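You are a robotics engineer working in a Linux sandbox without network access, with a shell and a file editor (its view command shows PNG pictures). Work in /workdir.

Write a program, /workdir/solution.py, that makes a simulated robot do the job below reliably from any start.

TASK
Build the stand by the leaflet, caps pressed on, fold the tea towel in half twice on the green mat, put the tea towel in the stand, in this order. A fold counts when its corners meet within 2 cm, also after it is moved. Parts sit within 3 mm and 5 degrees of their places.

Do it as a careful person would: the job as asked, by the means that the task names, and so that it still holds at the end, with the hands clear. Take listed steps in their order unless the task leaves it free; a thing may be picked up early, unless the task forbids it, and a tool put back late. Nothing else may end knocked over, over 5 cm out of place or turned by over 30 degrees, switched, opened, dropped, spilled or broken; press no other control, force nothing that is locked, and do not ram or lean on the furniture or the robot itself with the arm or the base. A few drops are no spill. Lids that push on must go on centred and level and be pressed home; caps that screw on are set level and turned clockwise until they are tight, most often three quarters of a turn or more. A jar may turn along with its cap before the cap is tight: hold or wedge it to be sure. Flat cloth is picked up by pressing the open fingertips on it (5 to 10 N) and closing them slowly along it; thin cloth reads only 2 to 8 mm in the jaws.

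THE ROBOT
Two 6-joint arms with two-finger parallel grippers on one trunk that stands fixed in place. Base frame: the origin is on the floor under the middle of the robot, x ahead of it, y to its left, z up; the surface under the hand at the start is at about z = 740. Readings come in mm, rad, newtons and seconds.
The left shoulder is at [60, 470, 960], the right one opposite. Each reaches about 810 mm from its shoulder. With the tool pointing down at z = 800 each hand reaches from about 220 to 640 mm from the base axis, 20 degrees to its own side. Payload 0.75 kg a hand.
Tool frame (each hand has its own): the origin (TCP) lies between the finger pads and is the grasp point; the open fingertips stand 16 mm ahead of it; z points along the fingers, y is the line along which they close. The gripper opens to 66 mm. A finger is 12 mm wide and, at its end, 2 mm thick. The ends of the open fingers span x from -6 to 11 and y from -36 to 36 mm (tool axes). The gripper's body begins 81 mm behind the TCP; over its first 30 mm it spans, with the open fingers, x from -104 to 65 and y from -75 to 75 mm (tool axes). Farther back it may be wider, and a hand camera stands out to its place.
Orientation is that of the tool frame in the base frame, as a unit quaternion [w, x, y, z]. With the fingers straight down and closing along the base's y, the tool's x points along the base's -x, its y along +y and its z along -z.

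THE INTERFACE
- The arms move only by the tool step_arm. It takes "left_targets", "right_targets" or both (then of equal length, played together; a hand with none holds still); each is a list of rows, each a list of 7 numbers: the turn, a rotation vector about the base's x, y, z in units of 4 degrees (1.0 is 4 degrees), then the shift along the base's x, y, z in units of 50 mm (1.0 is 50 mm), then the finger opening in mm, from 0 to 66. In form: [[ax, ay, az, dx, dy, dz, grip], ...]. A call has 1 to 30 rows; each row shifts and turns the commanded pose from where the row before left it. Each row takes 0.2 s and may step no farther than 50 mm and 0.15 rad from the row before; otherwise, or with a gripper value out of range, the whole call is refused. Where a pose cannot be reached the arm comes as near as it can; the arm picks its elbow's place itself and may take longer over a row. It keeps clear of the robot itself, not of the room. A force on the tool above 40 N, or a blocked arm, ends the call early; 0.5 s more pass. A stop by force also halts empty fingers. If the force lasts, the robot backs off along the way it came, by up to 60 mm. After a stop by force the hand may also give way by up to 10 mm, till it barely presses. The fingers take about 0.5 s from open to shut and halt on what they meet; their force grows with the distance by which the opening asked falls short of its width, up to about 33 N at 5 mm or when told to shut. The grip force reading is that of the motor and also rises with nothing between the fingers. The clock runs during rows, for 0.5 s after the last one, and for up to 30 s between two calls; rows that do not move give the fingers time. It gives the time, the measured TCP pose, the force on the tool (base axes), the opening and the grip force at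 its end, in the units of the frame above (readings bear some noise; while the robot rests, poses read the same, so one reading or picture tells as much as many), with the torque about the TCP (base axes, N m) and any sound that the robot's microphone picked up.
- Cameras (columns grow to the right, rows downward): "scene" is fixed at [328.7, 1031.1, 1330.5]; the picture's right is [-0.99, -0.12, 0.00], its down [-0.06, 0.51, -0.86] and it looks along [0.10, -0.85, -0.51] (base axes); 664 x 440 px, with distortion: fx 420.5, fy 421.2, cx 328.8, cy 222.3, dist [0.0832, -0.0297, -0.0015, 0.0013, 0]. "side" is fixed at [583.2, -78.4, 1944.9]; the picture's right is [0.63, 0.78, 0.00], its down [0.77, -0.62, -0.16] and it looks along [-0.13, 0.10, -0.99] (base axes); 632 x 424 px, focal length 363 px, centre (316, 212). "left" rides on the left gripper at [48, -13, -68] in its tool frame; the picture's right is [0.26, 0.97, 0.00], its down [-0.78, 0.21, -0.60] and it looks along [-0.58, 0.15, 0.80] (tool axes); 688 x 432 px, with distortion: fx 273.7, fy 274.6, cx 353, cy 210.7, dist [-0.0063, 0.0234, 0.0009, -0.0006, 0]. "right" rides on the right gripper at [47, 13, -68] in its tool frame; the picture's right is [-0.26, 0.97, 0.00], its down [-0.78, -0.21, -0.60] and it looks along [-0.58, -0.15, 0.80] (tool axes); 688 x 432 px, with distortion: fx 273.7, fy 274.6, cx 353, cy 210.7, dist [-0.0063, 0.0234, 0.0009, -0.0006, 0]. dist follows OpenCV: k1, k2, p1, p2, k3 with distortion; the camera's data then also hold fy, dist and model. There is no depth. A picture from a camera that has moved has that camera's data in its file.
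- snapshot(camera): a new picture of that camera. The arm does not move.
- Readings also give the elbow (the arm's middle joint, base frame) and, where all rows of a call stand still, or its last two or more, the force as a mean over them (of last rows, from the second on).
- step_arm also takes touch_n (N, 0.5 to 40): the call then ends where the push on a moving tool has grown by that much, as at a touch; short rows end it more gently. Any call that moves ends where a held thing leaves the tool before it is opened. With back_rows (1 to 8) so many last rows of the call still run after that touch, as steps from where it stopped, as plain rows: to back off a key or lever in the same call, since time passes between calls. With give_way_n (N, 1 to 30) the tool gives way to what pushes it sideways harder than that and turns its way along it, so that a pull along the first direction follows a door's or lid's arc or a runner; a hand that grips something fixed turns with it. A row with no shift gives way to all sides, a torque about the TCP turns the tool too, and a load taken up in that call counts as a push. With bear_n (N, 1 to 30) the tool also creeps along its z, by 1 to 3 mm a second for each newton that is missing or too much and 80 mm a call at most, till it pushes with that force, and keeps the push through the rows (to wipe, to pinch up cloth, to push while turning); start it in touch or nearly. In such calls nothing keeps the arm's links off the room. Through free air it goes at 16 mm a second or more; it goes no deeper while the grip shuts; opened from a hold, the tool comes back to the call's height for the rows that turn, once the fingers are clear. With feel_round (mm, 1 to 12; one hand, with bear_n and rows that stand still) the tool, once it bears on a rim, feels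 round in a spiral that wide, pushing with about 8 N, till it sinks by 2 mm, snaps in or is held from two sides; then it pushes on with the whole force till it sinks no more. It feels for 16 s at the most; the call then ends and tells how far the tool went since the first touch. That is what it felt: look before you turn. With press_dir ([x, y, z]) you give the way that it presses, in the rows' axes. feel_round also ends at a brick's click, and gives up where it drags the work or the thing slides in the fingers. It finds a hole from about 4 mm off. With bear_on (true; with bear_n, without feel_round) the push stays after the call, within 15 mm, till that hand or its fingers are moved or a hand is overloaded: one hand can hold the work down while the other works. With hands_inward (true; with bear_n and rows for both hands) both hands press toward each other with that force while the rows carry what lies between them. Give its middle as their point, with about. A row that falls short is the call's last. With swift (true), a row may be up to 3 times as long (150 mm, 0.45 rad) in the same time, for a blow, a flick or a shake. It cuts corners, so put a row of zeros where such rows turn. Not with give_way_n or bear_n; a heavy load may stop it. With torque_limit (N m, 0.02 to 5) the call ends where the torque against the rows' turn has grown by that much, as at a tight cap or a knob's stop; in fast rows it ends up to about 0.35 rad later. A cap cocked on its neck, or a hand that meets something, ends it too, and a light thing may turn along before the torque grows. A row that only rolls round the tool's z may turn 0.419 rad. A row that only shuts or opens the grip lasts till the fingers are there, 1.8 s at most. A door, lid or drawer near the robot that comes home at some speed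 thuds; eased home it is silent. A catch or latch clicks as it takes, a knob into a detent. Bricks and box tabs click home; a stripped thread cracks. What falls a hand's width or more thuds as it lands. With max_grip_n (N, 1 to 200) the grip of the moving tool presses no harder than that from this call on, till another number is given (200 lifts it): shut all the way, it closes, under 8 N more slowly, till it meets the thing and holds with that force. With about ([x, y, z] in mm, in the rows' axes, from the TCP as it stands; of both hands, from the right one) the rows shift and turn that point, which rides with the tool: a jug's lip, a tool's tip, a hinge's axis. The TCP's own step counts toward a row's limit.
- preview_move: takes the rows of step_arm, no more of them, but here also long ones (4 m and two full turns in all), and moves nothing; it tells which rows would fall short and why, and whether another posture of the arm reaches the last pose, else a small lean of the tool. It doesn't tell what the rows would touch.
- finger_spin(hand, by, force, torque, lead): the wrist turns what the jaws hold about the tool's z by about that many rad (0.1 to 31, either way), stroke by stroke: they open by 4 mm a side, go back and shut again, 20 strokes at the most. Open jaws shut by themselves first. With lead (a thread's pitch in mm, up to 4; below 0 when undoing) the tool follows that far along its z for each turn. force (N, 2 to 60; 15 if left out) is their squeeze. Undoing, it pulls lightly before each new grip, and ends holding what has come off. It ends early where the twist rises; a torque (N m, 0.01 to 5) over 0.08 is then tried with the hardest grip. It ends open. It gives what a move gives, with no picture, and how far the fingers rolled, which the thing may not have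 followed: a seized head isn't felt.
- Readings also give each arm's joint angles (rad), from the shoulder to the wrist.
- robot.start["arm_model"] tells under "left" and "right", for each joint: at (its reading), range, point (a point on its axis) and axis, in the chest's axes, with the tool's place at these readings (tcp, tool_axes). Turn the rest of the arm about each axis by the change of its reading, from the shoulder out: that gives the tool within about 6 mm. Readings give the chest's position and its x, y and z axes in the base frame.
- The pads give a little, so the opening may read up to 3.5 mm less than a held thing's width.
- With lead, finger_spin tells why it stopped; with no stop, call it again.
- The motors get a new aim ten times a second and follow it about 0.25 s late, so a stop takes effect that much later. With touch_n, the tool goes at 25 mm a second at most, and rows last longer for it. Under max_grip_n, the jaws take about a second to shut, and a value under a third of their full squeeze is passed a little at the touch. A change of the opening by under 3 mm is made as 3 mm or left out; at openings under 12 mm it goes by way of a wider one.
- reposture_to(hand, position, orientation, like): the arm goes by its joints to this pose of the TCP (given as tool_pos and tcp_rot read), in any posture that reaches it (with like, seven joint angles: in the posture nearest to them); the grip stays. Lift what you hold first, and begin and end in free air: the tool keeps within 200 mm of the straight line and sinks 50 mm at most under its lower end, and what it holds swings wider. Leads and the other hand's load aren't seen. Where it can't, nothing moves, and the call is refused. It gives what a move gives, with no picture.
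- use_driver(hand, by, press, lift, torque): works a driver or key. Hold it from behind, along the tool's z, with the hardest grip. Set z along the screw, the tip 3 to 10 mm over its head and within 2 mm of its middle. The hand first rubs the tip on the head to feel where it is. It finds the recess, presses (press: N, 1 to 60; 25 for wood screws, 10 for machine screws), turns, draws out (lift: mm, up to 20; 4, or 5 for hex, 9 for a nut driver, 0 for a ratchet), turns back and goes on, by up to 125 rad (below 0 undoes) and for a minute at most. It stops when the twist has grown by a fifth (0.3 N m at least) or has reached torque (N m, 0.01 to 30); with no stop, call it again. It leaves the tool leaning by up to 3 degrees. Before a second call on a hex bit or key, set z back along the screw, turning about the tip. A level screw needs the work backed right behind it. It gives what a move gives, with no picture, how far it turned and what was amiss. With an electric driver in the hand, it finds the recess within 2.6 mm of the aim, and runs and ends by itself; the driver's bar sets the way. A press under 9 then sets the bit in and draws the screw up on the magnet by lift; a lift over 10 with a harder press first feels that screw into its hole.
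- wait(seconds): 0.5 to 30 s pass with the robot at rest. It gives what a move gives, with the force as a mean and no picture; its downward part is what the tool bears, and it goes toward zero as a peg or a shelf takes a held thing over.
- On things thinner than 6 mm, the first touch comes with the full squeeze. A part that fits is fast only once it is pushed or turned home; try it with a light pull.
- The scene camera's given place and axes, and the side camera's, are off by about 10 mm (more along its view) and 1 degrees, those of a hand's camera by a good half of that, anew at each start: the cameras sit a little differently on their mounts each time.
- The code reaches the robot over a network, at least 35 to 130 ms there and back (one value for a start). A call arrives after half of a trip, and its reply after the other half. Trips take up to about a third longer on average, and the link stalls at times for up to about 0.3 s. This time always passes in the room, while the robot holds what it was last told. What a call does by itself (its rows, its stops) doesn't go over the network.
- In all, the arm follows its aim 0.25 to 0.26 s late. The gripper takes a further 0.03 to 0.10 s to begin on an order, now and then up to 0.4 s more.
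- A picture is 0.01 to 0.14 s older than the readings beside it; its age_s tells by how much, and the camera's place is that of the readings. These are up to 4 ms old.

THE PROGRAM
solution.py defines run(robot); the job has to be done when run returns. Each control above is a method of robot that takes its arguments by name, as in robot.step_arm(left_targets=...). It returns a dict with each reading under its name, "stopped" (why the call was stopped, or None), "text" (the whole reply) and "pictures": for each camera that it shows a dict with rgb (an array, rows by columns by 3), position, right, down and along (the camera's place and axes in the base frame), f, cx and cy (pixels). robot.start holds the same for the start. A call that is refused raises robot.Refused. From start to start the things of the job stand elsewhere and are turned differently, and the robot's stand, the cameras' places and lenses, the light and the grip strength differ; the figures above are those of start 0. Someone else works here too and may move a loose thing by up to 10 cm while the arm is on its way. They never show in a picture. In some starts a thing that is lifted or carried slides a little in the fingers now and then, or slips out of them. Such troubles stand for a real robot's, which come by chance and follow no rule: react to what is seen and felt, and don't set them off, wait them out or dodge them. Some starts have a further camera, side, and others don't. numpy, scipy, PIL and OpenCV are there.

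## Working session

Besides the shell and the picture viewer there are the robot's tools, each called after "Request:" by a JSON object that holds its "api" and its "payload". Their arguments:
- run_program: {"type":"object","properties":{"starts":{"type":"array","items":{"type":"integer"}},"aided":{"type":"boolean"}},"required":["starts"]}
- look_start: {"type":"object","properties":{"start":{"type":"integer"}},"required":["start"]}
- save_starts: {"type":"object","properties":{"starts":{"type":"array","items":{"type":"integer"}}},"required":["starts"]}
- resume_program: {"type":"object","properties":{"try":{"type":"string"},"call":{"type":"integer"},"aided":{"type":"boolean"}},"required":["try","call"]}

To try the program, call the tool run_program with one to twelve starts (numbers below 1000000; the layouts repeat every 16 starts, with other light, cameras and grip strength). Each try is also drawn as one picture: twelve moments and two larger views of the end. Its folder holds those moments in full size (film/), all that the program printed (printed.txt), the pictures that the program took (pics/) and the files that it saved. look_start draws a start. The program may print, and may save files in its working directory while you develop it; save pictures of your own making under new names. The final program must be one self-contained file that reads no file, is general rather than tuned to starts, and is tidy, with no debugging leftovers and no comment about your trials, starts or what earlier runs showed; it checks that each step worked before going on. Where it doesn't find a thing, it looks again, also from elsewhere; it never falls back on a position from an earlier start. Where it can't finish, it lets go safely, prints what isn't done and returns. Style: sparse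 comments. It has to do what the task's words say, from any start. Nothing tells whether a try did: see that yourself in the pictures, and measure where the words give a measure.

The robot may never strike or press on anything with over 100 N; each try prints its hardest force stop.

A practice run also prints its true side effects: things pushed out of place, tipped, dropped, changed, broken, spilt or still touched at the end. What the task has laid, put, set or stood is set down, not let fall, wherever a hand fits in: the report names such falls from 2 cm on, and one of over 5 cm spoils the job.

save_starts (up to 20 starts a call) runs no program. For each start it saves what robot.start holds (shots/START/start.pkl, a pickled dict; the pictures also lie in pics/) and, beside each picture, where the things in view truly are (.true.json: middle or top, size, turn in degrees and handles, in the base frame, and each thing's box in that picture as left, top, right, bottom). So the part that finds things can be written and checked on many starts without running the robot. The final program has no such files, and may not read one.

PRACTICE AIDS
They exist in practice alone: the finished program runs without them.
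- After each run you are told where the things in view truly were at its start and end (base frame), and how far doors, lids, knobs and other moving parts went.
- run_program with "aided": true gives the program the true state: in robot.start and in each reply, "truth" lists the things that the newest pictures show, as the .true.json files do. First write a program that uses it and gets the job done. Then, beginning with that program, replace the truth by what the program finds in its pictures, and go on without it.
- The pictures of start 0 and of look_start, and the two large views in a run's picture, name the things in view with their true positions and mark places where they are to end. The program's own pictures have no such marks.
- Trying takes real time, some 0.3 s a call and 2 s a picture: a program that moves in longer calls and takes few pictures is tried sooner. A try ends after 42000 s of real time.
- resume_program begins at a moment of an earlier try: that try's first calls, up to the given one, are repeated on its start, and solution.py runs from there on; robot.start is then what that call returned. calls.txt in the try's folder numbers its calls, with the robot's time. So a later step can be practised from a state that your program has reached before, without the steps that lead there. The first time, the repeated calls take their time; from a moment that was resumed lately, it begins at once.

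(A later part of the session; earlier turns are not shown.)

View /workdir/view/a.png

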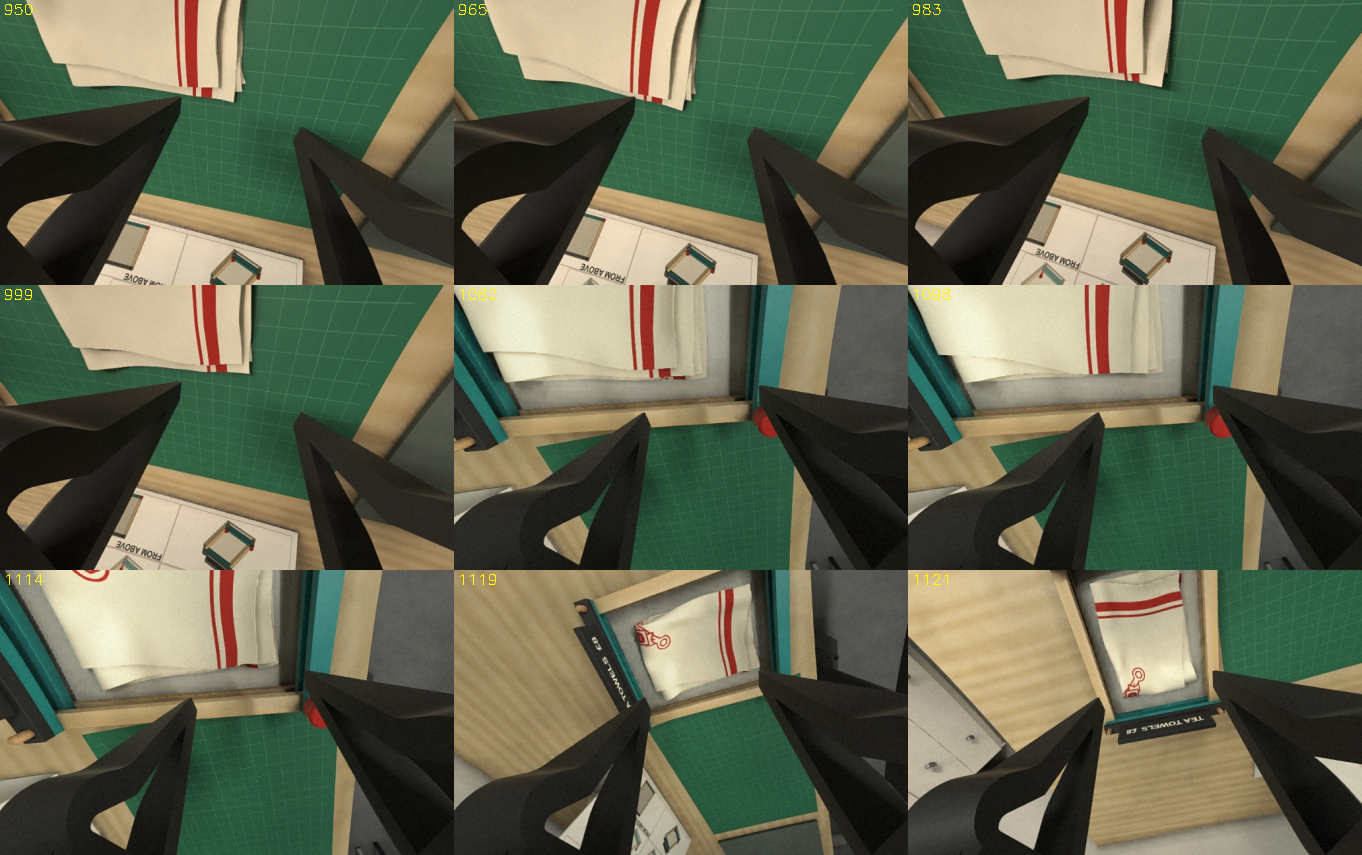

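```bash
cd /workdir/dev && python3 t119.py 142 143 144 | grep " r " ; python3 t103.py jogged,steered,stowed 144; cat > t125.py <<'EOF'
from lib import *
import pickle
start = pickle.load(open(glob.glob('../shots/*/start.pkl')[0],'rb'))
arm = Arm('left', start)
print(start['arm_model']['left']['range'])
for cx, cy in ((462,-15),(480,-20)):
  for side in (0,1):
    corner = frame([cx,cy,CLOTH]) @ (frame([0,-69,0], rz(-np.pi/2)) if side else np.eye(4))
    stop, heading = apply(corner, [-22, 4, -1]), bearing(corner[:, 0])
    for gap in (10,16,24):
        widths = np.linspace(gap+20, gap, 9)
        print(cx,side,gap,[round(float(min(map(arm.margin, [frame(stop, spin(-corner[:3, 0] * 3.5 / (width + 2))) @ tip_pose(-width / 2 * corner[:3, 1], heading, rad(p)) for width in widths]))),2) for p in range(0,50,5)])
EOF
python3 t125.py
```

```text
142 234 r short 18 moved   13  18  16  25  z    4   6  tip z 4.1 pitch  0
142 235 r short 16 moved   10  11  10  15  z    3  12  tip z 3.3 pitch  0
142 235 r short 10 moved   11  11  12  12  z    3  11  tip z 3.6 pitch  0
142 236 r short 14 moved   12  12  13  17  z    4   9  tip z 1.9 pitch 10
142 237 r short 16 moved    9  10   8  18  z    6  12  tip z 2.9 pitch  0
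142 244 r short 16 moved    6   6   6  14  z    4  10  tip z 1.6 pitch  0
142 245 r short 30 moved   16  32  34  36  z   10   9  tip z 4.0 pitch 15
143 246 r short 24 moved   12  16  15  26  z    6  12  tip z 2.7 pitch -2
143 247 r short 24 moved   14  20  28  31  z    7  10  tip z -0.1 pitch -18
143 248 r short 20 moved   11  17  21  25  z    6  12  tip z 3.2 pitch -12
143 249 r short 18 moved   16  15  16  29  z    5  13  tip z 2.9 pitch -8
143 250 r short 16 moved    3   7  10  21  z    3  10  tip z 2.4 pitch -2
143 251 r short 14 moved   13  12  12  20  z    5  12  tip z 3.8 pitch  0
143 252 r short 14 moved   11  11  15  22  z    4  11  tip z 1.9 pitch 10
143 253 r short 18 moved    8  12  15  28  z    4  10  tip z 1.9 pitch  0
143 254 r short 10 moved    9   9   9  17  z    4  13  tip z 2.1 pitch -5
143 255 r short 12 moved    8   8  11  18  z    2  12  tip z 2.6 pitch  0
143 257 r short 24 moved   21  23  27  34  z   10  15  tip z 2.1 pitch -10
144 258 r short 14 moved   12  13  17  26  z    3  10  tip z 3.4 pitch -2
144 259 r short 20 moved   11  13  14  25  z    5  11  tip z 3.1 pitch  0
144 260 r short 14 moved    6   6   7  16  z    6  13  tip z 2.3 pitch  0
144 262 r short 14 moved   15  14  20  23  z   15  14  tip z 1.0 pitch -5
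144 263 r short 14 moved   14  13  16  24  z    5  13  tip z 0.3 pitch -18
144 264 r short 14 moved   -1  -2  -2  -3  z    5  11  tip z 0.4 pitch  0
144 264 r short 16 moved    9  14  16  21  z    5  13  tip z -1.1 pitch -10
144 265 r short 14 moved   12  17  15  27  z    3  10  tip z 2.0 pitch -5
144 266 r short 10 moved    8   8  12  16  z    3  11  tip z 2.4 pitch -5
144 267 r short 20 moved   10  14  13  26  z    3  10  tip z 2.9 pitch  0
144 268 r short 10 moved    6   9   9  14  z    4  11  tip z 2.7 pitch 10
144 269 r short 10 moved    7   6   8  18  z    2   9  tip z 2.0 pitch  0
258 |s   1  10  -0 e  -0  -3  -8 z12 w14:41 |s   1  10  -1 e  -1  -2 -11 z12 w16:41 |s  -9   2 -11 e  -5  -9 -20 z13 w26:41
259 |s   4   3  -2 e  -3   1  -7 z11 w13:41 |s   2   1  -4 e  -5  -1 -11 z11 w16:41 |s  -2 -10 -14 e -11  -7 -24 z11 w30:41
260 |s  -1   7  -1 e  -1   6  -2 z 6 w11:43 |s  -0   7  -1 e  -2   5  -4 z 6 w12:43 |s  -9   1  -1 e -10  -1 -16 z 9 w18:41
262 |s  -6   3   6 e   5  20   6 z12 w21:31 |s  -5   6   6 e   5  19   2 z12 w20:31 |s  -6   2   1 e  -2   4 -12 z13 w18:41
263 |s  -0   6  -0 e  -4  -6  -8 z10 w13:41 |s  -2   4  -2 e  -4  -5  -9 z 9 w13:41 |s  -7  -4  -9 e -13 -11 -19 z10 w23:41
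264 |s   3  12   2 e  -1  -4  -8 z11 w14:41 |s   3  12   1 e  -0  -3  -8 z10 w13:43 |s  -0  -1 -13 e  -5  -8 -18 z11 w25:41
265 |s  -2  -2  -1 e  -2   1  -9 z10 w13:41 |s  -4  -4  -2 e  -2   1 -11 z10 w15:41 |s -11   0   1 e  -7  -0 -13 z10 w17:41
266 |s   3  10   4 e   0   7   3 z 9 w13:31 |s   1   7   2 e  -2   6   1 z 9 w10:32 |s  -2  14  10 e -12  -3 -12 z10 w18:32
267 |s   2   3  -2 e  -1   4  -8 z 9 w14:43 |s   2   3   0 e  -0   5 -10 z 9 w17:43 |s  -3   0  -5 e  -7  -2 -21 z10 w24:41
268 |s   3   9  -1 e  -2  -4  -7 z12 w14:41 |s   1   7  -3 e  -3  -4 -10 z12 w16:41 |s  -7   6   1 e -10 -12 -17 z12 w21:41
269 |s   9  15   7 e   2  11   5 z12 w20:31 |s   8  13   7 e   3  14   2 z13 w20:31 |s   1   3  -1 e  -4  10  -4 z12 w17:43
[[-3.05433, 3.05433], [-1.81514, 1.22173], [0.0, 0.0], [0.03491, 3.10669], [-3.05433, 3.05433], [-1.8326, 2.19911], [-3.05433, 3.05433]]
462 0 10 [-0.25, -0.05, 0.03, 0.08, 0.12, 0.15, 0.16, 0.17, 0.17, 0.16]
462 0 16 [-0.25, -0.12, -0.01, 0.05, 0.1, 0.13, 0.14, 0.15, 0.15, 0.14]
462 0 24 [-0.25, -0.25, -0.07, 0.01, 0.06, 0.1, 0.12, 0.13, 0.13, 0.12]
462 1 10 [-0.25, -0.25, -0.25, -0.25, -0.25, -0.25, -0.26, -0.28, -0.23, -0.12]
462 1 16 [-0.25, -0.25, -0.25, -0.25, -0.25, -0.25, -0.26, -0.15, -0.06, -0.02]
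462 1 24 [-0.25, -0.25, -0.25, -0.25, -0.25, -0.25, -0.15, -0.05, 0.0, 0.03]
480 0 10 [-0.25, -0.25, -0.11, -0.01, 0.05, 0.08, 0.11, 0.12, 0.12, 0.12]
480 0 16 [-0.25, -0.25, -0.25, -0.06, 0.01, 0.06, 0.08, 0.1, 0.1, 0.1]
480 0 24 [-0.25, -0.25, -0.25, -0.14, -0.03, 0.02, 0.05, 0.07, 0.08, 0.08]
480 1 10 [-0.25, -0.25, -0.25, -0.25, -0.25, -0.25, -0.26, -0.28, -0.29, -0.31]
480 1 16 [-0.25, -0.25, -0.25, -0.25, -0.25, -0.25, -0.25, -0.27, -0.29, -0.14]
480 1 24 [-0.25, -0.25, -0.25, -0.25, -0.25, -0.25, -0.25, -0.27, -0.11, -0.06]
```

```bash
cd /workdir && python3 - <<'EOF'
exec(open('dev/ed.py').read())
between('src/h_towel.py', "        for gap, pitch in itertools.product(", "        self.travel(arm, raised(poses[0], 60), raised(poses[0], 20), opening=widths[0])",
"""        widths = np.linspace(10 + travel, 10, 9)
        options = [[frame(stop, spin(-corner[:3, 0] * thickness / (width + 2))) @ tip_pose(-width / 2 * corner[:3, 1], heading, pitch)
                    for width in widths] for pitch in sorted(rad(np.arange(-20, 41, 2.5)), key=abs)]
        margins = [min(0.1, *map(arm.margin, poses)) for poses in options]
        if max(margins) < 0:
            return
        poses = options[np.argmax(margins)]
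""")
sub('src/h_towel.py', ("float(deg(pitch)), arm.opening); self.shoot(arm, 'jog')", "float(deg(np.arcsin(-poses[0][2, 0]))), arm.opening); self.shoot(arm, 'jog')"),
("""            self.jog(arm, corner, short + (10 if stowed else 6 - 1.4 * jut[1]), P['rub'][4])
            corner, short, ledge = self.measure_layers(arm, corner)
""","""            self.jog(arm, corner, min(short, 22) + (10 if stowed else 6 - 1.4 * jut[1]), P['rub'][4])
            corner, short, ledge = self.measure_layers(arm, corner)
        if short > 12.5 or ledge > 17:
            raise Trouble('the corners of the towel do not meet')
"""),
('''        """The drag has shifted the layers."""
        self.find_stowed()
''','''        """The drag has shifted the layers."""
        self.tidy()
'''))
sub('src/i_run.py', (""" ('laying the towel flat', self.tidy),
                        ('matching the corners again', self.match_again)]""", """ ('tidying it there', self.match_again)]"""))
EOF
sed -n '/def jog/,/def find_folded/p' src/h_towel.py; for r in runs/14[34]_start*; do grep -a "^OPEN" $r/log.txt | awk '{printf "%s %s/%s  ", substr($2,1,1), $(NF-2), $NF}'; echo; done
```

```text
    def jog(self, arm, corner, travel, thickness):
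        """Next to a corner, one finger stands beyond it along its y as a stop, and the other rubs the top layer toward that."""
        stop, heading = apply(corner, [-JOG_INSET, P['stop'], -1]), bearing(corner[:, 0])
        widths = np.linspace(10 + travel, 10, 9)
        options = [[frame(stop, spin(-corner[:3, 0] * thickness / (width + 2))) @ tip_pose(-width / 2 * corner[:3, 1], heading, pitch)
                    for width in widths] for pitch in sorted(rad(np.arange(-20, 41, 2.5)), key=abs)]
        margins = [min(0.1, *map(arm.margin, poses)) for poses in options]
        if max(margins) < 0:
            return
        poses = options[np.argmax(margins)]
        self.travel(arm, raised(poses[0], 60), raised(poses[0], 20), opening=widths[0])
        self.settle(arm, within=1.5)
        self.move(arm, poses[0], speed=30)
        self.move_together({arm: poses[:1] * 3}, speed=0, push={arm: -8 * UP})
        self.drag(arm, poses[1:] + poses[-1:], 8, 0, grips={arm: widths[-1]})
        say('JOG', tips(arm) - apply(poses[-1], TIP * UP), float(deg(np.arcsin(-poses[0][2, 0]))), arm.opening); self.shoot(arm, 'jog')  #dev
        arm.goal = arm.pose
        self.move_together({arm: [raised(arm.pose, 15), raised(arm.pose, 60)]}, speed=40, grips={arm: 30})

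    def find_folded(self):
l 1.0/10.5  l 1.0/-0.5  l 1.0/16.5  l 1.0/9.5  l 1.25/10.5  r 11.5/23.5  r 12.75/5.5  
l 1.0/3.5  l 1.0/0.5  l 8.5/17.5  l 9.0/6.5  r 10.5/23.5  r 9.0/3.5  
l 1.0/7.5  l 1.0/2.5  l 3.0/22.5  l 1.5/7.5  r 5.0/19.5  r 2.0/4.5  
l 1.0/7.5  l 1.0/1.5  l 1.5/26.5  l 1.0/15.5  l 1.0/11.5  l 1.0/6.5  r 5.75/17.5  r 3.5/3.5  
l 1.0/7.5  l 1.0/1.5  l 9.75/24.5  l 1.0/22.5  l 1.0/8.5  r 1.0/15.5  r 0.75/1.5  
l 1.0/5.5  l 1.0/-0.5  l 11.25/16.5  l 1.0/18.5  l 1.0/3.5  r 5.5/14.5  r 2.0/2.5  
l 1.0/7.5  l 0.5/1.5  l 2.0/24.5  l 3.25/12.5  l 3.25/4.5  r 10.5/14.5  r 9.0/3.5  
l 1.0/10.5  l 1.25/4.5  l 1.5/24.5  l 1.5/3.5  r 1.0/18.5  r 1.0/0.5  
l 1.0/9.5  l 0.5/1.5  l 2.0/24.5  l 1.0/16.5  l 1.5/14.5  l 3.5/6.5  r 17.75/9.5  r 13.5/0.5  
l 1.0/6.5  l 1.0/3.5  l 3.5/17.5  l 2.0/6.5  r 15.0/11.5  r 13.0/1.5  
l 1.0/2.5  l 10.25/0.5  l 1.5/1.5  r 1.5/2.5  
l 0.75/7.5  l 1.0/2.5  l 1.5/22.5  l 2.25/5.5  r 4.0/23.5  r 9.0/5.5  
l 1.0/1.5  l 13.0/6.5  l 1.5/10.5  l 3.0/5.5  r 10.0/13.5  r 2.0/0.5  
l 1.0/10.5  l 1.0/1.5  l 5.5/21.5  l 5.5/6.5  r 9.5/20.5  r 9.0/5.5  
l 1.0/8.5  l 1.0/-0.5  l 5.5/22.5  l 4.5/13.5  l 2.5/9.5  r 2.5/14.5  r 1.5/1.5  
l 0.5/8.5  l 1.0/2.5  l 11.0/25.5  l 11.0/25.5  l 11.0/25.5  l 11.0/25.5  l 11.25/24.5  l 11.0/24.5  
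l 1.0/8.5  l 1.0/0.5  l 12.5/17.5  l 1.0/17.5  l 1.25/17.5  l 1.0/16.5  l 1.0/11.5  r 1.0/14.5  r 0.5/12.5  
l 1.0/3.5  l 1.0/2.5  l 12.5/15.5  l 1.0/15.5  l 1.5/4.5  r 10.0/14.5  r 9.0/16.5  
l 1.0/2.5  l 10.25/17.5  l 4.0/17.5  l 4.0/5.5  r 13.5/14.5  r 2.0/16.5  r 2.5/4.5  
l 1.0/10.5  l 1.0/-0.5  l 1.5/24.5  l 1.5/16.5  l 1.5/14.5  l 1.5/8.5  r 23.5/13.5  r 7.75/-1.5  
l 1.0/6.5  l 1.0/3.5  l 4.0/21.5  l 4.5/11.5  l 3.75/1.5  r 1.5/9.5  r 1.5/1.5  
l 1.0/11.5  l 1.0/1.5  l 5.5/20.5  l 4.5/16.5  l 6.0/13.5  l 7.5/10.5  r 30.0/19.5  r 4.0/7.5  
l 1.0/3.5  l 1.0/1.5  l 6.5/17.5  l 1.25/4.5  r 2.5/10.5  r 1.5/3.5  
l 1.0/9.5  l 0.5/0.5  l 6.75/21.5  l 4.25/11.5  l 5.25/5.5  r 3.0/10.5  r 1.0/0.5  
```

```bash
cd /workdir/dev && cat t102.py; python3 - <<'EOF'
from lib import *
I=[];L=[]
for r in ('144_start265','144_start267','144_start263','143_start254'):
    for e in raw_records('/workdir/runs/'+r):
        if e[0]=='shot' and e[2]=='open' and e[3]=='right':
            s=shot_of(e); I.append(cv2.resize(s.rgb[:220,160:520],None,fx=1.2,fy=1.2)); L.append(r[-3:]+' %d'%s.n)
grid(I,cols=3,labels=L,scale=1)
EOF
```

```text
# last 'open' shot per arm, in towel axes (s up, e left): RUN_startS:arm ...
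from lib import *
import re
ims=[];lab=[]
for a in sys.argv[1:]:
    r,h=a.split(':')
    s=[s for s in shots(r,'open') if s.arm.name==h][-1]
    l=[l for l in open(rundir(r)+'/log.txt') if l.startswith('OPEN '+h)][-1]
    xy=[float(v) for v in l.split('[')[1].split(']')[0].split()]; ang=float(l.split(']')[1].split()[0])
    T=frame([*xy,(741 if h=='left' else 753)+3],rz(rad(ang)))
    x,y=np.meshgrid(np.arange(25,-85,-0.33),np.arange(25,-85,-0.33),indexing='ij')
    im=lookup(s.rgb,s.project(apply(T,np.stack([x,y,0*x],-1))),cv2.INTER_CUBIC).copy()
    c=towel_of(s)
    if c is not None:
        for k,col in zip((0,3,2,1),((0,0,255),(0,255,255),(0,255,0),(255,0,255))):
            p=apply(inverse(T),s.on_plane(s.project(c[k:k+1]),T[2,3]).reshape(3))
            dots(im,[(25-p[1])/0.33,(25-p[0])/0.33],col,2)
    ims.append(im); lab.append(a[9:])
grid(ims,cols=4,labels=lab)
```

View /workdir/view/a.png

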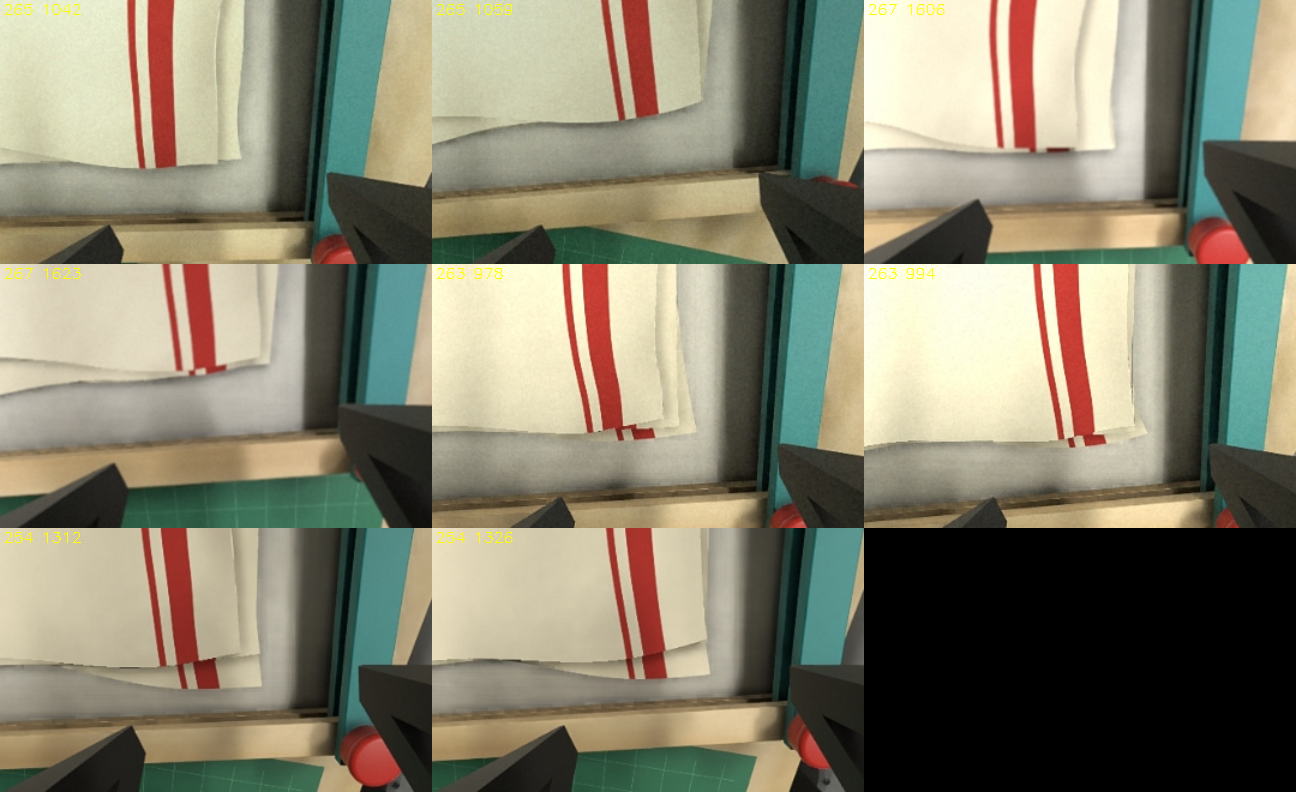

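```bash
cd /workdir/dev && cat ../src/c_shot.py | sed -n 1,135p; cat > t128.py <<'EOF'
# collects right-arm 'open' and 'stowed' shots with the stand pose into one small pickle
from lib import *
import pickle,re
out=[]
for d in sorted(glob.glob('/workdir/runs/14[0-9]*')+glob.glob('/workdir/runs/15[0-9]*')):
    try: L=open(d+'/log.txt').read().split('\n')
    except: continue
    if not any(l.startswith('OPEN right') for l in L): continue
    O={int(L[i-1].split()[1]):l for i,l in enumerate(L) if l.startswith('OPEN right')}
    stand=None
    for e in raw_records(d):
        if e[0]=='stand': stand=e[2]
        if e[0]=='shot' and e[2] in('open','stowed') and e[3]=='right' and e[8]: out.append((d[14:],e,stand,O.get(e[1])))
pickle.dump(out,open('/workdir/view/standshots.pkl','wb')); print(len(out))
EOF
python3 t128.py; cat > t129.py <<'EOF'
from lib import *
import pickle
D=pickle.load(open('/workdir/view/standshots.pkl','rb'))
I=[];L=[]
for d,e,stand,o in D:
    if d[-3:]+':%d'%e[1] in sys.argv[1:]:
        s=shot_of(e); v=StandView([s],frame([435,0,740]),stand)
        m=np.isin(s.colours,(PALE,RED,WOOD)); im=s.rgb.copy(); im[~m]=(im[~m]*[0.5,0.5,1]).astype(np.uint8)
        I.append(cv2.resize(im[:260,160:520],None,fx=1.1,fy=1.1)); L.append(d[-3:]+' %d'%s.n)
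grid(I,cols=3,labels=L,scale=1)
EOF
python3 t129.py 265:1042 265:1059 267:1606 263:978 263:994 254:1312
```

```text
# ---------------------------------------------------------------- pictures

UNSEEN, DARK, RED, TEAL, GREEN, WOOD, PALE = range(7)
CREAM = np.array([1.04, 1.0, 0.89])
FINGER = (np.array([[8.5, 0, 16.5], [8.5, 2.5, 16.5], [-6.5, 0, 16], [-34, 8, -46], [-30, 10, -80],
                    [20, 24, -36], [16, 11, -21], [10, 60, -70]]),
          np.array([[17, 18, -29], [17, 45, -33], [14, 75, -44], [20, 10, -62], [10, 60, -70]]))


class Shot:
    """A picture of a hand camera, with the camera's calibrated pose."""

    def __init__(self, picture, arm):
        self.arm, self.opening = arm, arm.opening
        self.rgb = np.ascontiguousarray(picture['rgb'])
        self.lens = np.array([[picture['f'], 0, picture['cx']], [0, picture.get('fy', picture['f']), picture['cy']], [0, 0, 1]])
        self.dist = np.array(picture.get('dist', np.zeros(5)), float)
        self.read = arm.ik(camera_pose(picture) @ inverse(arm.mount))
        self.locate()
        self.smooth = cv2.GaussianBlur(self.rgb.astype(np.float32), (0, 0), 0.6)
        self.clear = self.beside_fingers()

    def locate(self):
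        self.camera = self.arm.true_camera(self.read)
        self.tool = self.arm.fk(self.read + self.arm.offsets(self.read))

    def beside_fingers(self):
        mask = np.ones(self.rgb.shape[:2], np.uint8)
        for hull, side in itertools.product(FINGER, (-1, 1)):
            local = apply(inverse(self.camera) @ self.tool, (hull + [0, self.opening / 2, 0]) * [1, side, 1])
            pixels = local[:, :2] / np.maximum(local[:, 2:], 2) * np.diag(self.lens)[:2] + self.lens[:2, 2]
            cv2.fillConvexPoly(mask, cv2.convexHull(pixels.round().astype(np.int32)), 0)
        return cv2.erode(mask, np.ones((5, 5)), borderValue=0)

    def cover(self, solids, pose):
        """The pixels that convex solids, each given by points on it, cover at pose."""
        mask = np.zeros_like(self.clear)
        for points in solids:
            points = apply(pose, points)
            ahead = points[(points - self.camera[:3, 3]) @ self.camera[:3, 2] > 10]
            if len(ahead):
                cv2.fillConvexPoly(mask, cv2.convexHull((8 * self.project(ahead)).round().astype(np.int32)), 1, shift=3)
        return mask

    def without(self, solids, pose):
        """The same picture with the pixels of those solids left out."""
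        other = copy.copy(self)
        other.clear = self.clear & (1 - cv2.dilate(self.cover(solids, pose), np.ones((15, 15))))
        other.__dict__.pop('colours', None)
        return other

    def tinted(self):
        """Red, green and blue without the colour cast; red that is burnt out is guessed from the other two."""
        red, green, blue = np.moveaxis(self.smooth * self.arm.tint + 1, -1, 0)
        return np.where(self.smooth[..., 0] > 243, np.maximum(red, green * np.sqrt(green / blue)), red), green, blue

    def colours(self):
        """The colour class of each pixel."""
        red, green, blue = self.tinted()
        bright = green > 0.5 * np.percentile(green[self.clear > 0], 95)
        warm, glare = np.log(red / blue), self.smooth[..., :2].min(2) > 235
        classes = np.select(
            [(red > 1.7 * green) & (red > 45), (red < 0.68 * green) & (blue > 0.87 * green) & (green > 30),
             (red < 0.72 * green) & (green > 30), (warm > 0.24) & (red > green) & (red > 60), bright & (red > 0.92 * green) | glare],
            [RED, TEAL, GREEN, WOOD, PALE], DARK)
        return classes.astype(np.uint8) * self.clear

    def colour_at(self, points):
        return lookup(self.colours, self.project(points), cv2.INTER_NEAREST)

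    def project(self, points):
        """Pixels of points in the base frame; far outside the picture for points beside or behind it."""
        local = (np.asarray(points, float) - self.camera[:3, 3]) @ self.camera[:3, :3]
        depth = np.maximum(local[..., 2], 1e-3)
        x, y = np.clip(local[..., 0] / depth, -3, 3), np.clip(local[..., 1] / depth, -3, 3)
        k1, k2, p1, p2, k3 = self.dist
        r2 = np.minimum(x * x + y * y, 3.0)
        radial = 1 + r2 * (k1 + r2 * (k2 + r2 * k3))
        u = x * radial + 2 * p1 * x * y + p2 * (r2 + 2 * x * x)
        v = y * radial + p1 * (r2 + 2 * y * y) + 2 * p2 * x * y
        pixels = np.stack([u * self.lens[0, 0] + self.lens[0, 2], v * self.lens[1, 1] + self.lens[1, 2]], -1)
        return np.where(local[..., 2:] > 1, pixels, -1e4)

    def rays(self, pixels):
        flat = cv2.undistortPoints(np.asarray(pixels, float).reshape(-1, 1, 2), self.lens, self.dist)[:, 0]
        return np.c_[flat, np.ones(len(flat))] @ self.camera[:3, :3].T

    def on_plane(self, pixels, z):
        rays = self.rays(pixels)
        return self.camera[:3, 3] + rays * ((z - self.camera[2, 3]) / np.minimum(rays[:, 2:], -1e-3))


def lookup(image, pixels, smooth=cv2.INTER_LINEAR):
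    """Values of an image at pixels of any shape; zero outside it."""
    grid = np.asarray(pixels, np.float32)
    flat = grid if grid.ndim == 3 else grid.reshape(-1, 1, 2)
    return cv2.remap(image, flat, None, smooth).reshape(grid.shape[:-1] + image.shape[2:])


class Chart:
    """A level grid of points, for seeing pictures as from straight above."""

    def __init__(self, low, high, cell):
        self.low, self.cell = np.array(low[:2], float), cell
        self.x, self.y = np.meshgrid(np.arange(low[0], high[0], cell), np.arange(low[1], high[1], cell))

    def pixels(self, shot, z):
        return shot.project(np.stack([self.x, self.y, np.full_like(self.x, z)], -1))

    def colours(self, shots, z):
        """Colour classes at height z, each from the picture that sees the spot best."""
        classes, best = np.zeros(self.x.shape, np.uint8), np.full(self.x.shape, np.inf)
        for shot in shots:
            x, y, height = shot.camera[:3, 3] - z * UP
            seen = lookup(shot.colours, self.pixels(shot, z), cv2.INTER_NEAREST)
            cost = np.where(seen > 0, ((self.x - x) ** 2 + (self.y - y) ** 2 + height ** 2) / height, np.inf)
            classes, best = np.where(cost < best, seen, classes), np.minimum(cost, best)
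        return classes

    def place(self, cells):
        return self.low + self.cell * np.asarray(cells, float)

    def cells(self, points):
        return (np.asarray(points, float)[..., :2] - self.low) / self.cell


# ---------------------------------------------------------------- self-calibration

CLOTH = TABLE + 1.0
ERROR_SPREAD = np.array([2, 1, 1, 4, 3, 3, 5, 5, 5, 0.5, 0.5, 0.5, 0.03, 0.05, 0.3, 0.3])


349
```

View /workdir/view/a.png

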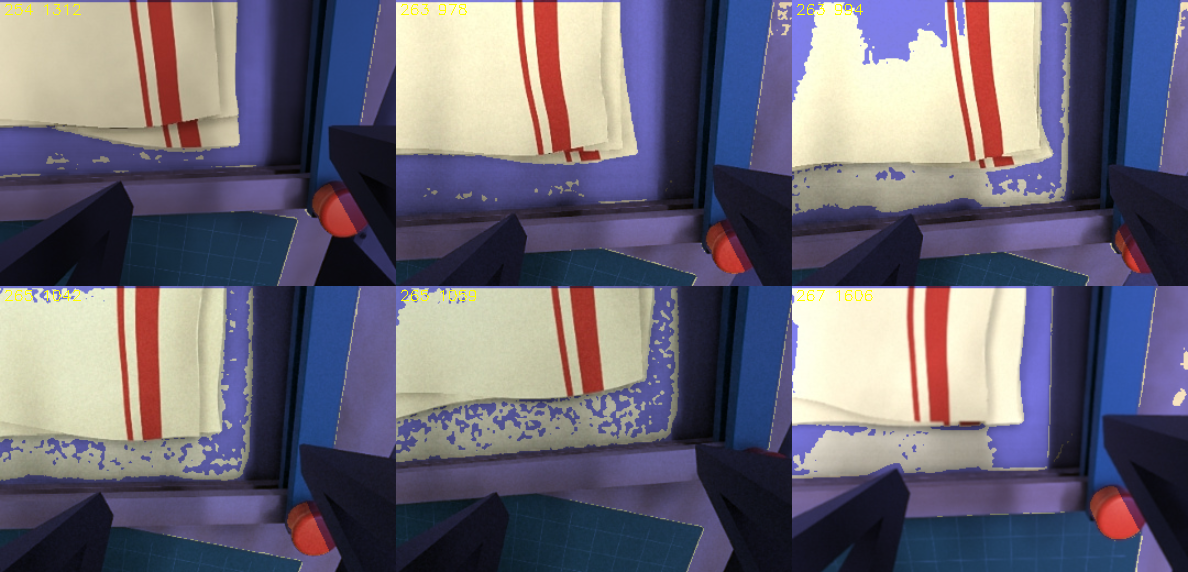

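```bash
cd /workdir/dev && cat > t130.py <<'EOF'
from lib import *
import pickle
D=pickle.load(open('/workdir/view/standshots.pkl','rb'))
seen=set()
for d,e,stand,o in D:
    if e[2]!='open' or d in seen: continue
    seen.add(d)
    s=shot_of(e); c=towel_of(s)
    if c is None: continue
    ang=float(o.split(']')[1].split()[0]); T=frame(at_height(c[0],753),rz(rad(ang))); p=apply(inverse(T),c); hi=p.max(0); lo=p.min(0)
    r,g,b=s.tinted(); F=np.dstack([np.log(r/b),np.log(g/b),np.log(g)]).astype(np.float32)
    def med(xs,ys):
        P_=apply(T,np.array([[x,y,0] for x in xs for y in ys])); v=lookup(F,s.project(P_)); ok=~np.isin(s.colour_at(P_),(RED,UNSEEN)); return np.median(v[ok],0)
    cl=med(lo[0]-np.arange(8,50,3),lo[1]-np.arange(5,20,3))
    far=med(lo[0]-np.arange(8,50,3),lo[1]-np.arange(60,120,3))
    fe=med(lo[0]-np.arange(0,40,3),hi[1]+np.arange(6,13,2)); fs=med(hi[0]+np.arange(8,15,2),lo[1]-np.arange(0,60,3))
    f=lambda v:' '.join('%5.2f'%x for x in v)
    print(d[-3:],'cloth',f(cl[:2]),'%3.0f'%np.exp(cl[2]),'| far',f(far-cl),'| end',f(fe-cl),'| side',f(fs-cl), apply(inverse(stand),c[0])[:2].round())
EOF
python3 t130.py
```

```text
234 cloth  0.17  0.13 198 | far -0.01 -0.02  0.15 | end -0.09 -0.07 -0.05 | side -0.05 -0.05 -0.40 [-90.  56.]
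235 cloth  0.17  0.12 176 | far -0.01 -0.00  0.04 | end -0.08 -0.06 -0.07 | side -0.04 -0.04 -0.42 [-82.  63.]
236 cloth  0.17  0.12 198 | far -0.01 -0.00  0.08 | end -0.09 -0.06 -0.08 | side -0.05 -0.04 -0.40 [-78.  69.]
237 cloth  0.18  0.13 154 | far -0.02 -0.01  0.10 | end -0.07 -0.05 -0.46 | side -0.06 -0.06 -0.37 [-95.  65.]
238 cloth  0.16  0.12 202 | far  0.01 -0.00  0.13 | end  0.01  0.02 -0.78 | side -0.06 -0.06 -0.35 [-102.   63.]
240 cloth  0.16  0.12 152 | far  0.00 -0.00  0.13 | end -0.10 -0.07 -0.13 | side -0.05 -0.05 -0.35 [-83.  70.]
243 cloth  0.15  0.11 224 | far  0.00 -0.01  0.04 | end -0.08 -0.06 -0.09 | side -0.04 -0.04 -0.39 [-72.  63.]
244 cloth  0.16  0.12 192 | far  0.00  0.00  0.05 | end -0.10 -0.07 -0.02 | side -0.05 -0.05 -0.39 [-81.  69.]
245 cloth  0.16  0.12 194 | far -0.01 -0.01  0.13 | end -0.10 -0.07 -0.12 | side -0.06 -0.05 -0.28 [-89.  55.]
246 cloth  0.18  0.13 159 | far -0.03 -0.01  0.17 | end -0.12 -0.08  0.02 | side  0.04  0.01 -0.62 [-84.  81.]
247 cloth  0.16  0.12 220 | far -0.03 -0.02  0.08 | end -0.09 -0.07 -0.18 | side -0.07 -0.06 -0.40 [-89.  65.]
248 cloth  0.18  0.13 155 | far -0.03 -0.02  0.18 | end -0.04 -0.02 -0.90 | side -0.07 -0.06 -0.24 [-99.  72.]
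249 cloth  0.16  0.12 221 | far -0.03 -0.01  0.05 | end -0.06 -0.05 -0.13 | side -0.05 -0.05 -0.35 [-76.  57.]
250 cloth  0.16  0.12 189 | far  0.00  0.00  0.15 | end -0.11 -0.07 -0.09 | side -0.08 -0.06 -0.43 [-86.  48.]
251 cloth  0.17  0.13 186 | far -0.02 -0.01  0.05 | end -0.10 -0.07 -0.09 | side -0.05 -0.05 -0.46 [-87.  66.]
252 cloth  0.16  0.11 181 | far -0.01 -0.01  0.07 | end -0.09 -0.06 -0.15 | side -0.05 -0.04 -0.42 [-81.  72.]
253 cloth  0.17  0.13 168 | far -0.02 -0.01  0.07 | end -0.09 -0.07 -0.20 | side -0.05 -0.05 -0.49 [-94.  51.]
254 cloth  0.17  0.12 183 | far -0.01 -0.01  0.08 | end -0.09 -0.07 -0.03 | side -0.05 -0.05 -0.34 [-85.  76.]
255 cloth  0.17  0.12 208 | far -0.01 -0.01  0.15 | end -0.09 -0.06 -0.13 | side -0.06 -0.05 -0.33 [-84.  59.]
256 cloth  0.15  0.11 219 | far -0.01 -0.01  0.06 | end -0.08 -0.06 -0.10 | side -0.06 -0.06 -0.30 [-82.  48.]
257 cloth  0.16  0.12 179 | far -0.02 -0.01  0.12 | end -0.09 -0.07 -0.10 | side -0.06 -0.06 -0.30 [-78.  67.]
258 cloth  0.15  0.12 188 | far  0.00  0.00  0.14 | end -0.08 -0.06 -0.14 | side -0.07 -0.06 -0.22 [-84.  60.]
259 cloth  0.16  0.12 156 | far  0.01  0.00  0.19 | end -0.12 -0.08 -0.05 | side -0.06 -0.05 -0.43 [-80.  63.]
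260 cloth  0.16  0.11 208 | far -0.01 -0.00  0.04 | end -0.09 -0.07 -0.04 | side -0.06 -0.04 -0.38 [-76.  62.]
262 cloth  0.17  0.12 166 | far -0.02 -0.01  0.16 | end -0.11 -0.08 -0.00 | side -0.08 -0.06 -0.25 [-76.  59.]
263 cloth  0.16  0.11 224 | far -0.00 -0.00  0.05 | end -0.09 -0.07 -0.08 | side -0.06 -0.05 -0.35 [-81.  60.]
264 cloth  0.17  0.13 152 | far -0.01 -0.01  0.19 | end -0.10 -0.07 -0.07 | side -0.09 -0.07 -0.17 [-89.  71.]
265 cloth  0.17  0.12 213 | far -0.03 -0.02  0.07 | end -0.02 -0.02 -0.02 | side -0.06 -0.05 -0.29 [-75.  59.]
266 cloth  0.17  0.13 159 | far -0.02 -0.01  0.15 | end -0.10 -0.07 -0.02 | side -0.07 -0.06 -0.30 [-85.  48.]
267 cloth  0.16  0.11 237 | far -0.00 -0.00  0.06 | end -0.11 -0.07 -0.07 | side -0.08 -0.05 -0.30 [-80.  62.]
268 cloth  0.17  0.11 223 | far -0.01 -0.00  0.05 | end -0.09 -0.06 -0.06 | side -0.07 -0.05 -0.36 [-73.  62.]
269 cloth  0.16  0.12 165 | far -0.00 -0.00  0.04 | end -0.10 -0.07 -0.05 | side -0.08 -0.06 -0.47 [-79.  61.]
261 cloth  0.15  0.12 178 | far -0.01 -0.00  0.18 | end -0.10 -0.07 -0.07 | side -0.06 -0.06 -0.23 [-80.  65.]
```

```bash
cd /workdir && python3 - <<'EOF'
exec(open('dev/ed.py').read())
between('src/e_find.py', "            red, _, blue = (cv2.GaussianBlur(channel, (0, 0), 1)", None,
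"""            _, green, blue = (np.log(cv2.GaussianBlur(channel, (0, 0), 1)) for channel in shot.tinted())
            floor = shot.cover([list(itertools.product((-118, 0, 118), (-88, 88), [0]))], stand) > 0
            shade = np.maximum(np.percentile(green, 97) - green - 0.2, 0)
            grey = (shot.colours == PALE) & (green - blue < 0.085 + 0.06 * shade) & (shot.smooth[..., 1] < 246)
            shot.colours[grey | ~floor & np.isin(shot.colours, (WOOD, DARK))] = GREEN
""")
EOF
python3 dev/build.py dev/devtools.py dev/e64.py; cd dev; cat > t131.py <<'EOF'
from lib import *
import pickle
D=pickle.load(open('/workdir/view/standshots.pkl','rb'))
E=[]
for d,e,stand,o in D:
    if e[2]!='open': continue
    s=shot_of(e); c=towel_of(s)
    if c is None: continue
    ang=float(o.split(']')[1].split()[0]); T=frame(at_height(c[0],753),rz(rad(ang))); p=apply(inverse(T),c); hi=p.max(0)
    v=StandView([s],frame([435,0,740]),stand); found,share=v.corner(T,1,(50,30),40); C=frame(found[:3,3],T[:3,:3]); (end,short),ledge=v.shortfall(C),v.ledge(C)
    tl,ts=(hi-p[1])[:2]; ol,os_=(float(o.split()[-3]),float(o.split()[-1])) if 'ledge' in o else (np.nan,float(o.split()[-1]))
    E.append((ledge-tl,short-ts,ol-tl,os_-ts))
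    if abs(ledge-tl)>4.5 or abs(short-ts+2)>4 or share<0.6: print(d,s.n,'share %.2f ledge %.0f (true %.0f, old %.0f) short %.0f (true %.0f, old %.0f)'%(share,ledge,tl,ol,short,ts,os_))
print(len(E),np.nanmean(E,0).round(1),np.nanstd(E,0).round(1))
EOF
python3 t131.py; python3 t129.py 265:1042 265:1059 267:1606 263:978 263:994 254:1312 $(python3 -c "
import pickle
D=pickle.load(open('/workdir/view/standshots.pkl','rb'))
print(*[d[-3:]+':%d'%e[1] for d,e,s,o in D if d[-3:]=='243'][:5], *[d[-3:]+':%d'%e[1] for d,e,s,o in D if d[-3:]=='246' and o][:1])")
```

```text
142_start234 1380 share 0.73 ledge 1 (true 0, old nan) short 8 (true 5, old 8)
142_start237 1040 share 0.77 ledge 6 (true 12, old nan) short 16 (true 19, old 16)
142_start237 1056 share 0.74 ledge 6 (true 10, old nan) short 6 (true 10, old 6)
142_start240 1358 share 0.87 ledge 16 (true 25, old nan) short 2 (true 10, old 4)
142_start245 1044 share 0.74 ledge 4 (true 11, old nan) short 30 (true 31, old 30)
143_start246 1083 share 0.71 ledge 12 (true 16, old 13) short 6 (true 13, old 6)
143_start247 1211 share 0.78 ledge 8 (true 12, old 9) short 4 (true 10, old 4)
143_start251 1079 share 0.71 ledge 2 (true 2, old 2) short 2 (true 11, old 2)
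143_start254 1326 share 0.88 ledge 11 (true 19, old 14) short 0 (true 4, old 0)
143_start257 1151 share 0.84 ledge 7 (true 5, old 9) short 6 (true 12, old 6)
144_start258 1288 share 0.76 ledge 9 (true 13, old 10) short 12 (true 20, old 14)
144_start258 1304 share 0.82 ledge 1 (true 12, old 2) short -0 (true 6, old 0)
144_start263 994 share 0.79 ledge 6 (true 6, old 9) short 2 (true 10, old 16)
144_start265 1059 share 0.67 ledge 1 (true 0, old 8) short 6 (true 1, old -2)
144_start267 1623 share 0.77 ledge 3 (true 4, old 4) short 8 (true 6, old 8)
144_start268 1052 share 0.73 ledge 0 (true 7, old 2) short 4 (true 8, old 4)
146_start261 1114 share 0.70 ledge 4 (true 2, old 5) short 18 (true 25, old 18)
69 [-1.4 -3.4  1.1 -2.6] [2.8 2.4 6.3 4. ]
```

View /workdir/view/a.png

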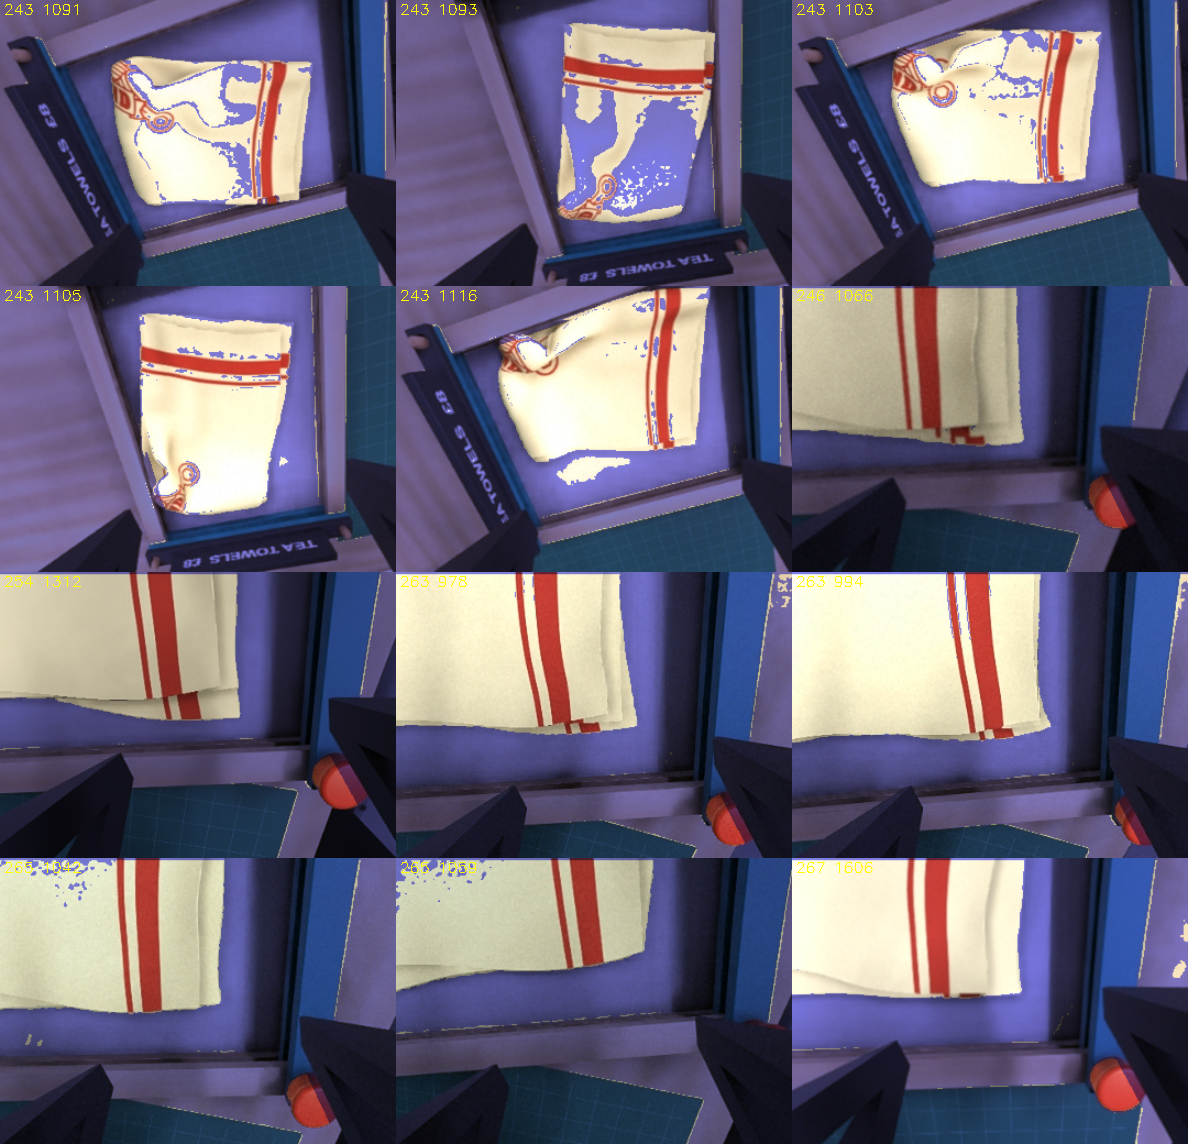

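```bash
cd /workdir && python3 - <<'EOF'
exec(open('dev/ed.py').read())
between('src/e_find.py', "            shade = np.maximum(np.percentile(green, 97)", "            shot.colours[grey |",
"""            dim = np.percentile(green, 97) - green
            grey = (shot.colours == PALE) & (dim > 0.03) & (green - blue < np.maximum(0.085, 0.073 + 0.06 * dim))
""")
EOF
python3 dev/build.py dev/devtools.py dev/e64.py; cd dev; sed -i "s/ and e\[3\]=='right' and e\[8\]/ and e[8]/; s/if l.startswith('OPEN right')}/if l.startswith('OPEN')}/" t128.py; python3 t128.py; cat > t131.py <<'EOF'
from lib import *
import pickle,inspect,textwrap
D=pickle.load(open('/workdir/view/standshots.pkl','rb'))
src=open('/workdir/src/e_find.py').read(); src=textwrap.dedent(src[src.index('    def ledge'):src.index('class StandView')])
V=[]
for rng,stat in (('14.0, 64','np.median(found or [0])'),('8.0, 40','np.median(found or [0])'),('8.0, 64','np.percentile(found or [0], 70)'),('short + 5, short + 45','np.median(found or [0])'),('short + 4, short + 24','np.median(found or [0])'),('short + 5, short + 45','np.percentile(found or [0], 70)')):
    g=dict(globals()); exec(src.replace('14.0, 64',rng).replace('np.median(found or [0])',stat).replace('(self, corner)','(self, corner, short)'),g); V.append(g['ledge'])
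E={'left':[],'right':[]}
for d,e,stand,o in D:
    if e[2]!='open' or o is None: continue
    s=shot_of(e); c=towel_of(s)
    if c is None or norm(c[0]-c[1])>80: continue
    ang=float(o.split(']')[1].split()[0]); T=frame(at_height(c[0],753 if e[3]=='right' else 741),rz(rad(ang))); p=apply(inverse(T),c); hi=p.max(0)
    mat=[t for t in s.truth if 'mat' in t['name']]
    mat=frame((mat[0].get('top') or mat[0].get('centre')) if mat else [435,0,740])
    v=StandView([s],mat,stand) if e[3]=='right' else ClothView([s],mat); found,share=v.corner(T,1,(50,30),40); C=frame(found[:3,3],T[:3,:3]); (end,short)=v.shortfall(C)
    tl,ts=(hi-p[1])[:2]
    E[e[3]].append([tl,ts,short]+[f(v,C,short-end) for f in V])
for k,e in E.items():
    e=np.array(e); print(k,len(e),'short',(e[:,2]-e[:,1]).mean().round(1),(e[:,2]-e[:,1]).std().round(1)); d=e[:,3:]-e[:,:1]; print(d.mean(0).round(1),d.std(0).round(1))
    print(e[np.argsort(-e[:,0])][:14][:,[0,3,4,5,6,7,8]].round().astype(int).T)
EOF
python3 t131.py
```

```text
505
left 95 short -1.9 2.4
[-2.6 -1.8 -1.4 -2.3 -0.8 -1.1] [2.6 2.8 2.1 2.3 1.8 1.9]
[[21 19 18 17 17 16 16 16 16 14 14 14 12 12]
 [14 12 13 12 10 10 11 10 14 10  7 10  8  6]
 [16 10 14 14 12  2 12 14 16 12  8 11  4  8]
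 [16 14 14 14 12 10 12 14 15 12  8 10  8  8]
 [16 13 14 12 12 10 11 12 13 10  7 10  8  6]
 [18 15 15 14 15 13 12 14 16 12  8 11  8 10]
 [17 15 14 14 15 12 12 14 15 11  8 11  9  8]]
right 69 short -3.4 2.4
[-1.4 -0.6 -0.3 -1.   0.1  0. ] [2.8 2.6 2.2 2.3 1.9 2. ]
[[25 19 19 18 18 16 13 13 13 13 12 12 12 12]
 [16 16 11 14 14 12  9 11 12  9  8 10  1  8]
 [22 18 15 17 16 16 10 12 13  8 10 10  2  9]
 [21 18 15 16 16 16 10 12 13 11 10 10  2  9]
 [21 16 14 15 14 15  9 10 12 10 10  8  2  9]
 [23 18 17 17 17 16 10 12 13 12 11 12 10  9]
 [22 18 16 17 16 16 10 12 13 12 10 10  7  9]]
```

```bash
cd /workdir && python3 - <<'EOF'
exec(open('dev/ed.py').read())
sub('src/e_find.py', ("-np.arange(14.0, 64)[:, None]","-np.arange(4.0, 24)[:, None]"))
sub('src/h_towel.py', ("        (end, short), ledge = view.shortfall(corner), view.ledge(corner)\n","        end, short = view.shortfall(corner)\n        ledge = view.ledge(corner @ frame([0, end - min(short, 45), 0]))\n"),
("(10.4, 14) if stowed else (8.5, 10)","(10.5, 12.5)"),("ledge + 9, P","ledge + 7, P"))
EOF
sed -i 's/way = {252: -1, 256: -1}/way = {}/' dev/e64.py; python3 dev/build.py dev/devtools.py dev/e64.py
```

```text
(no output)
```

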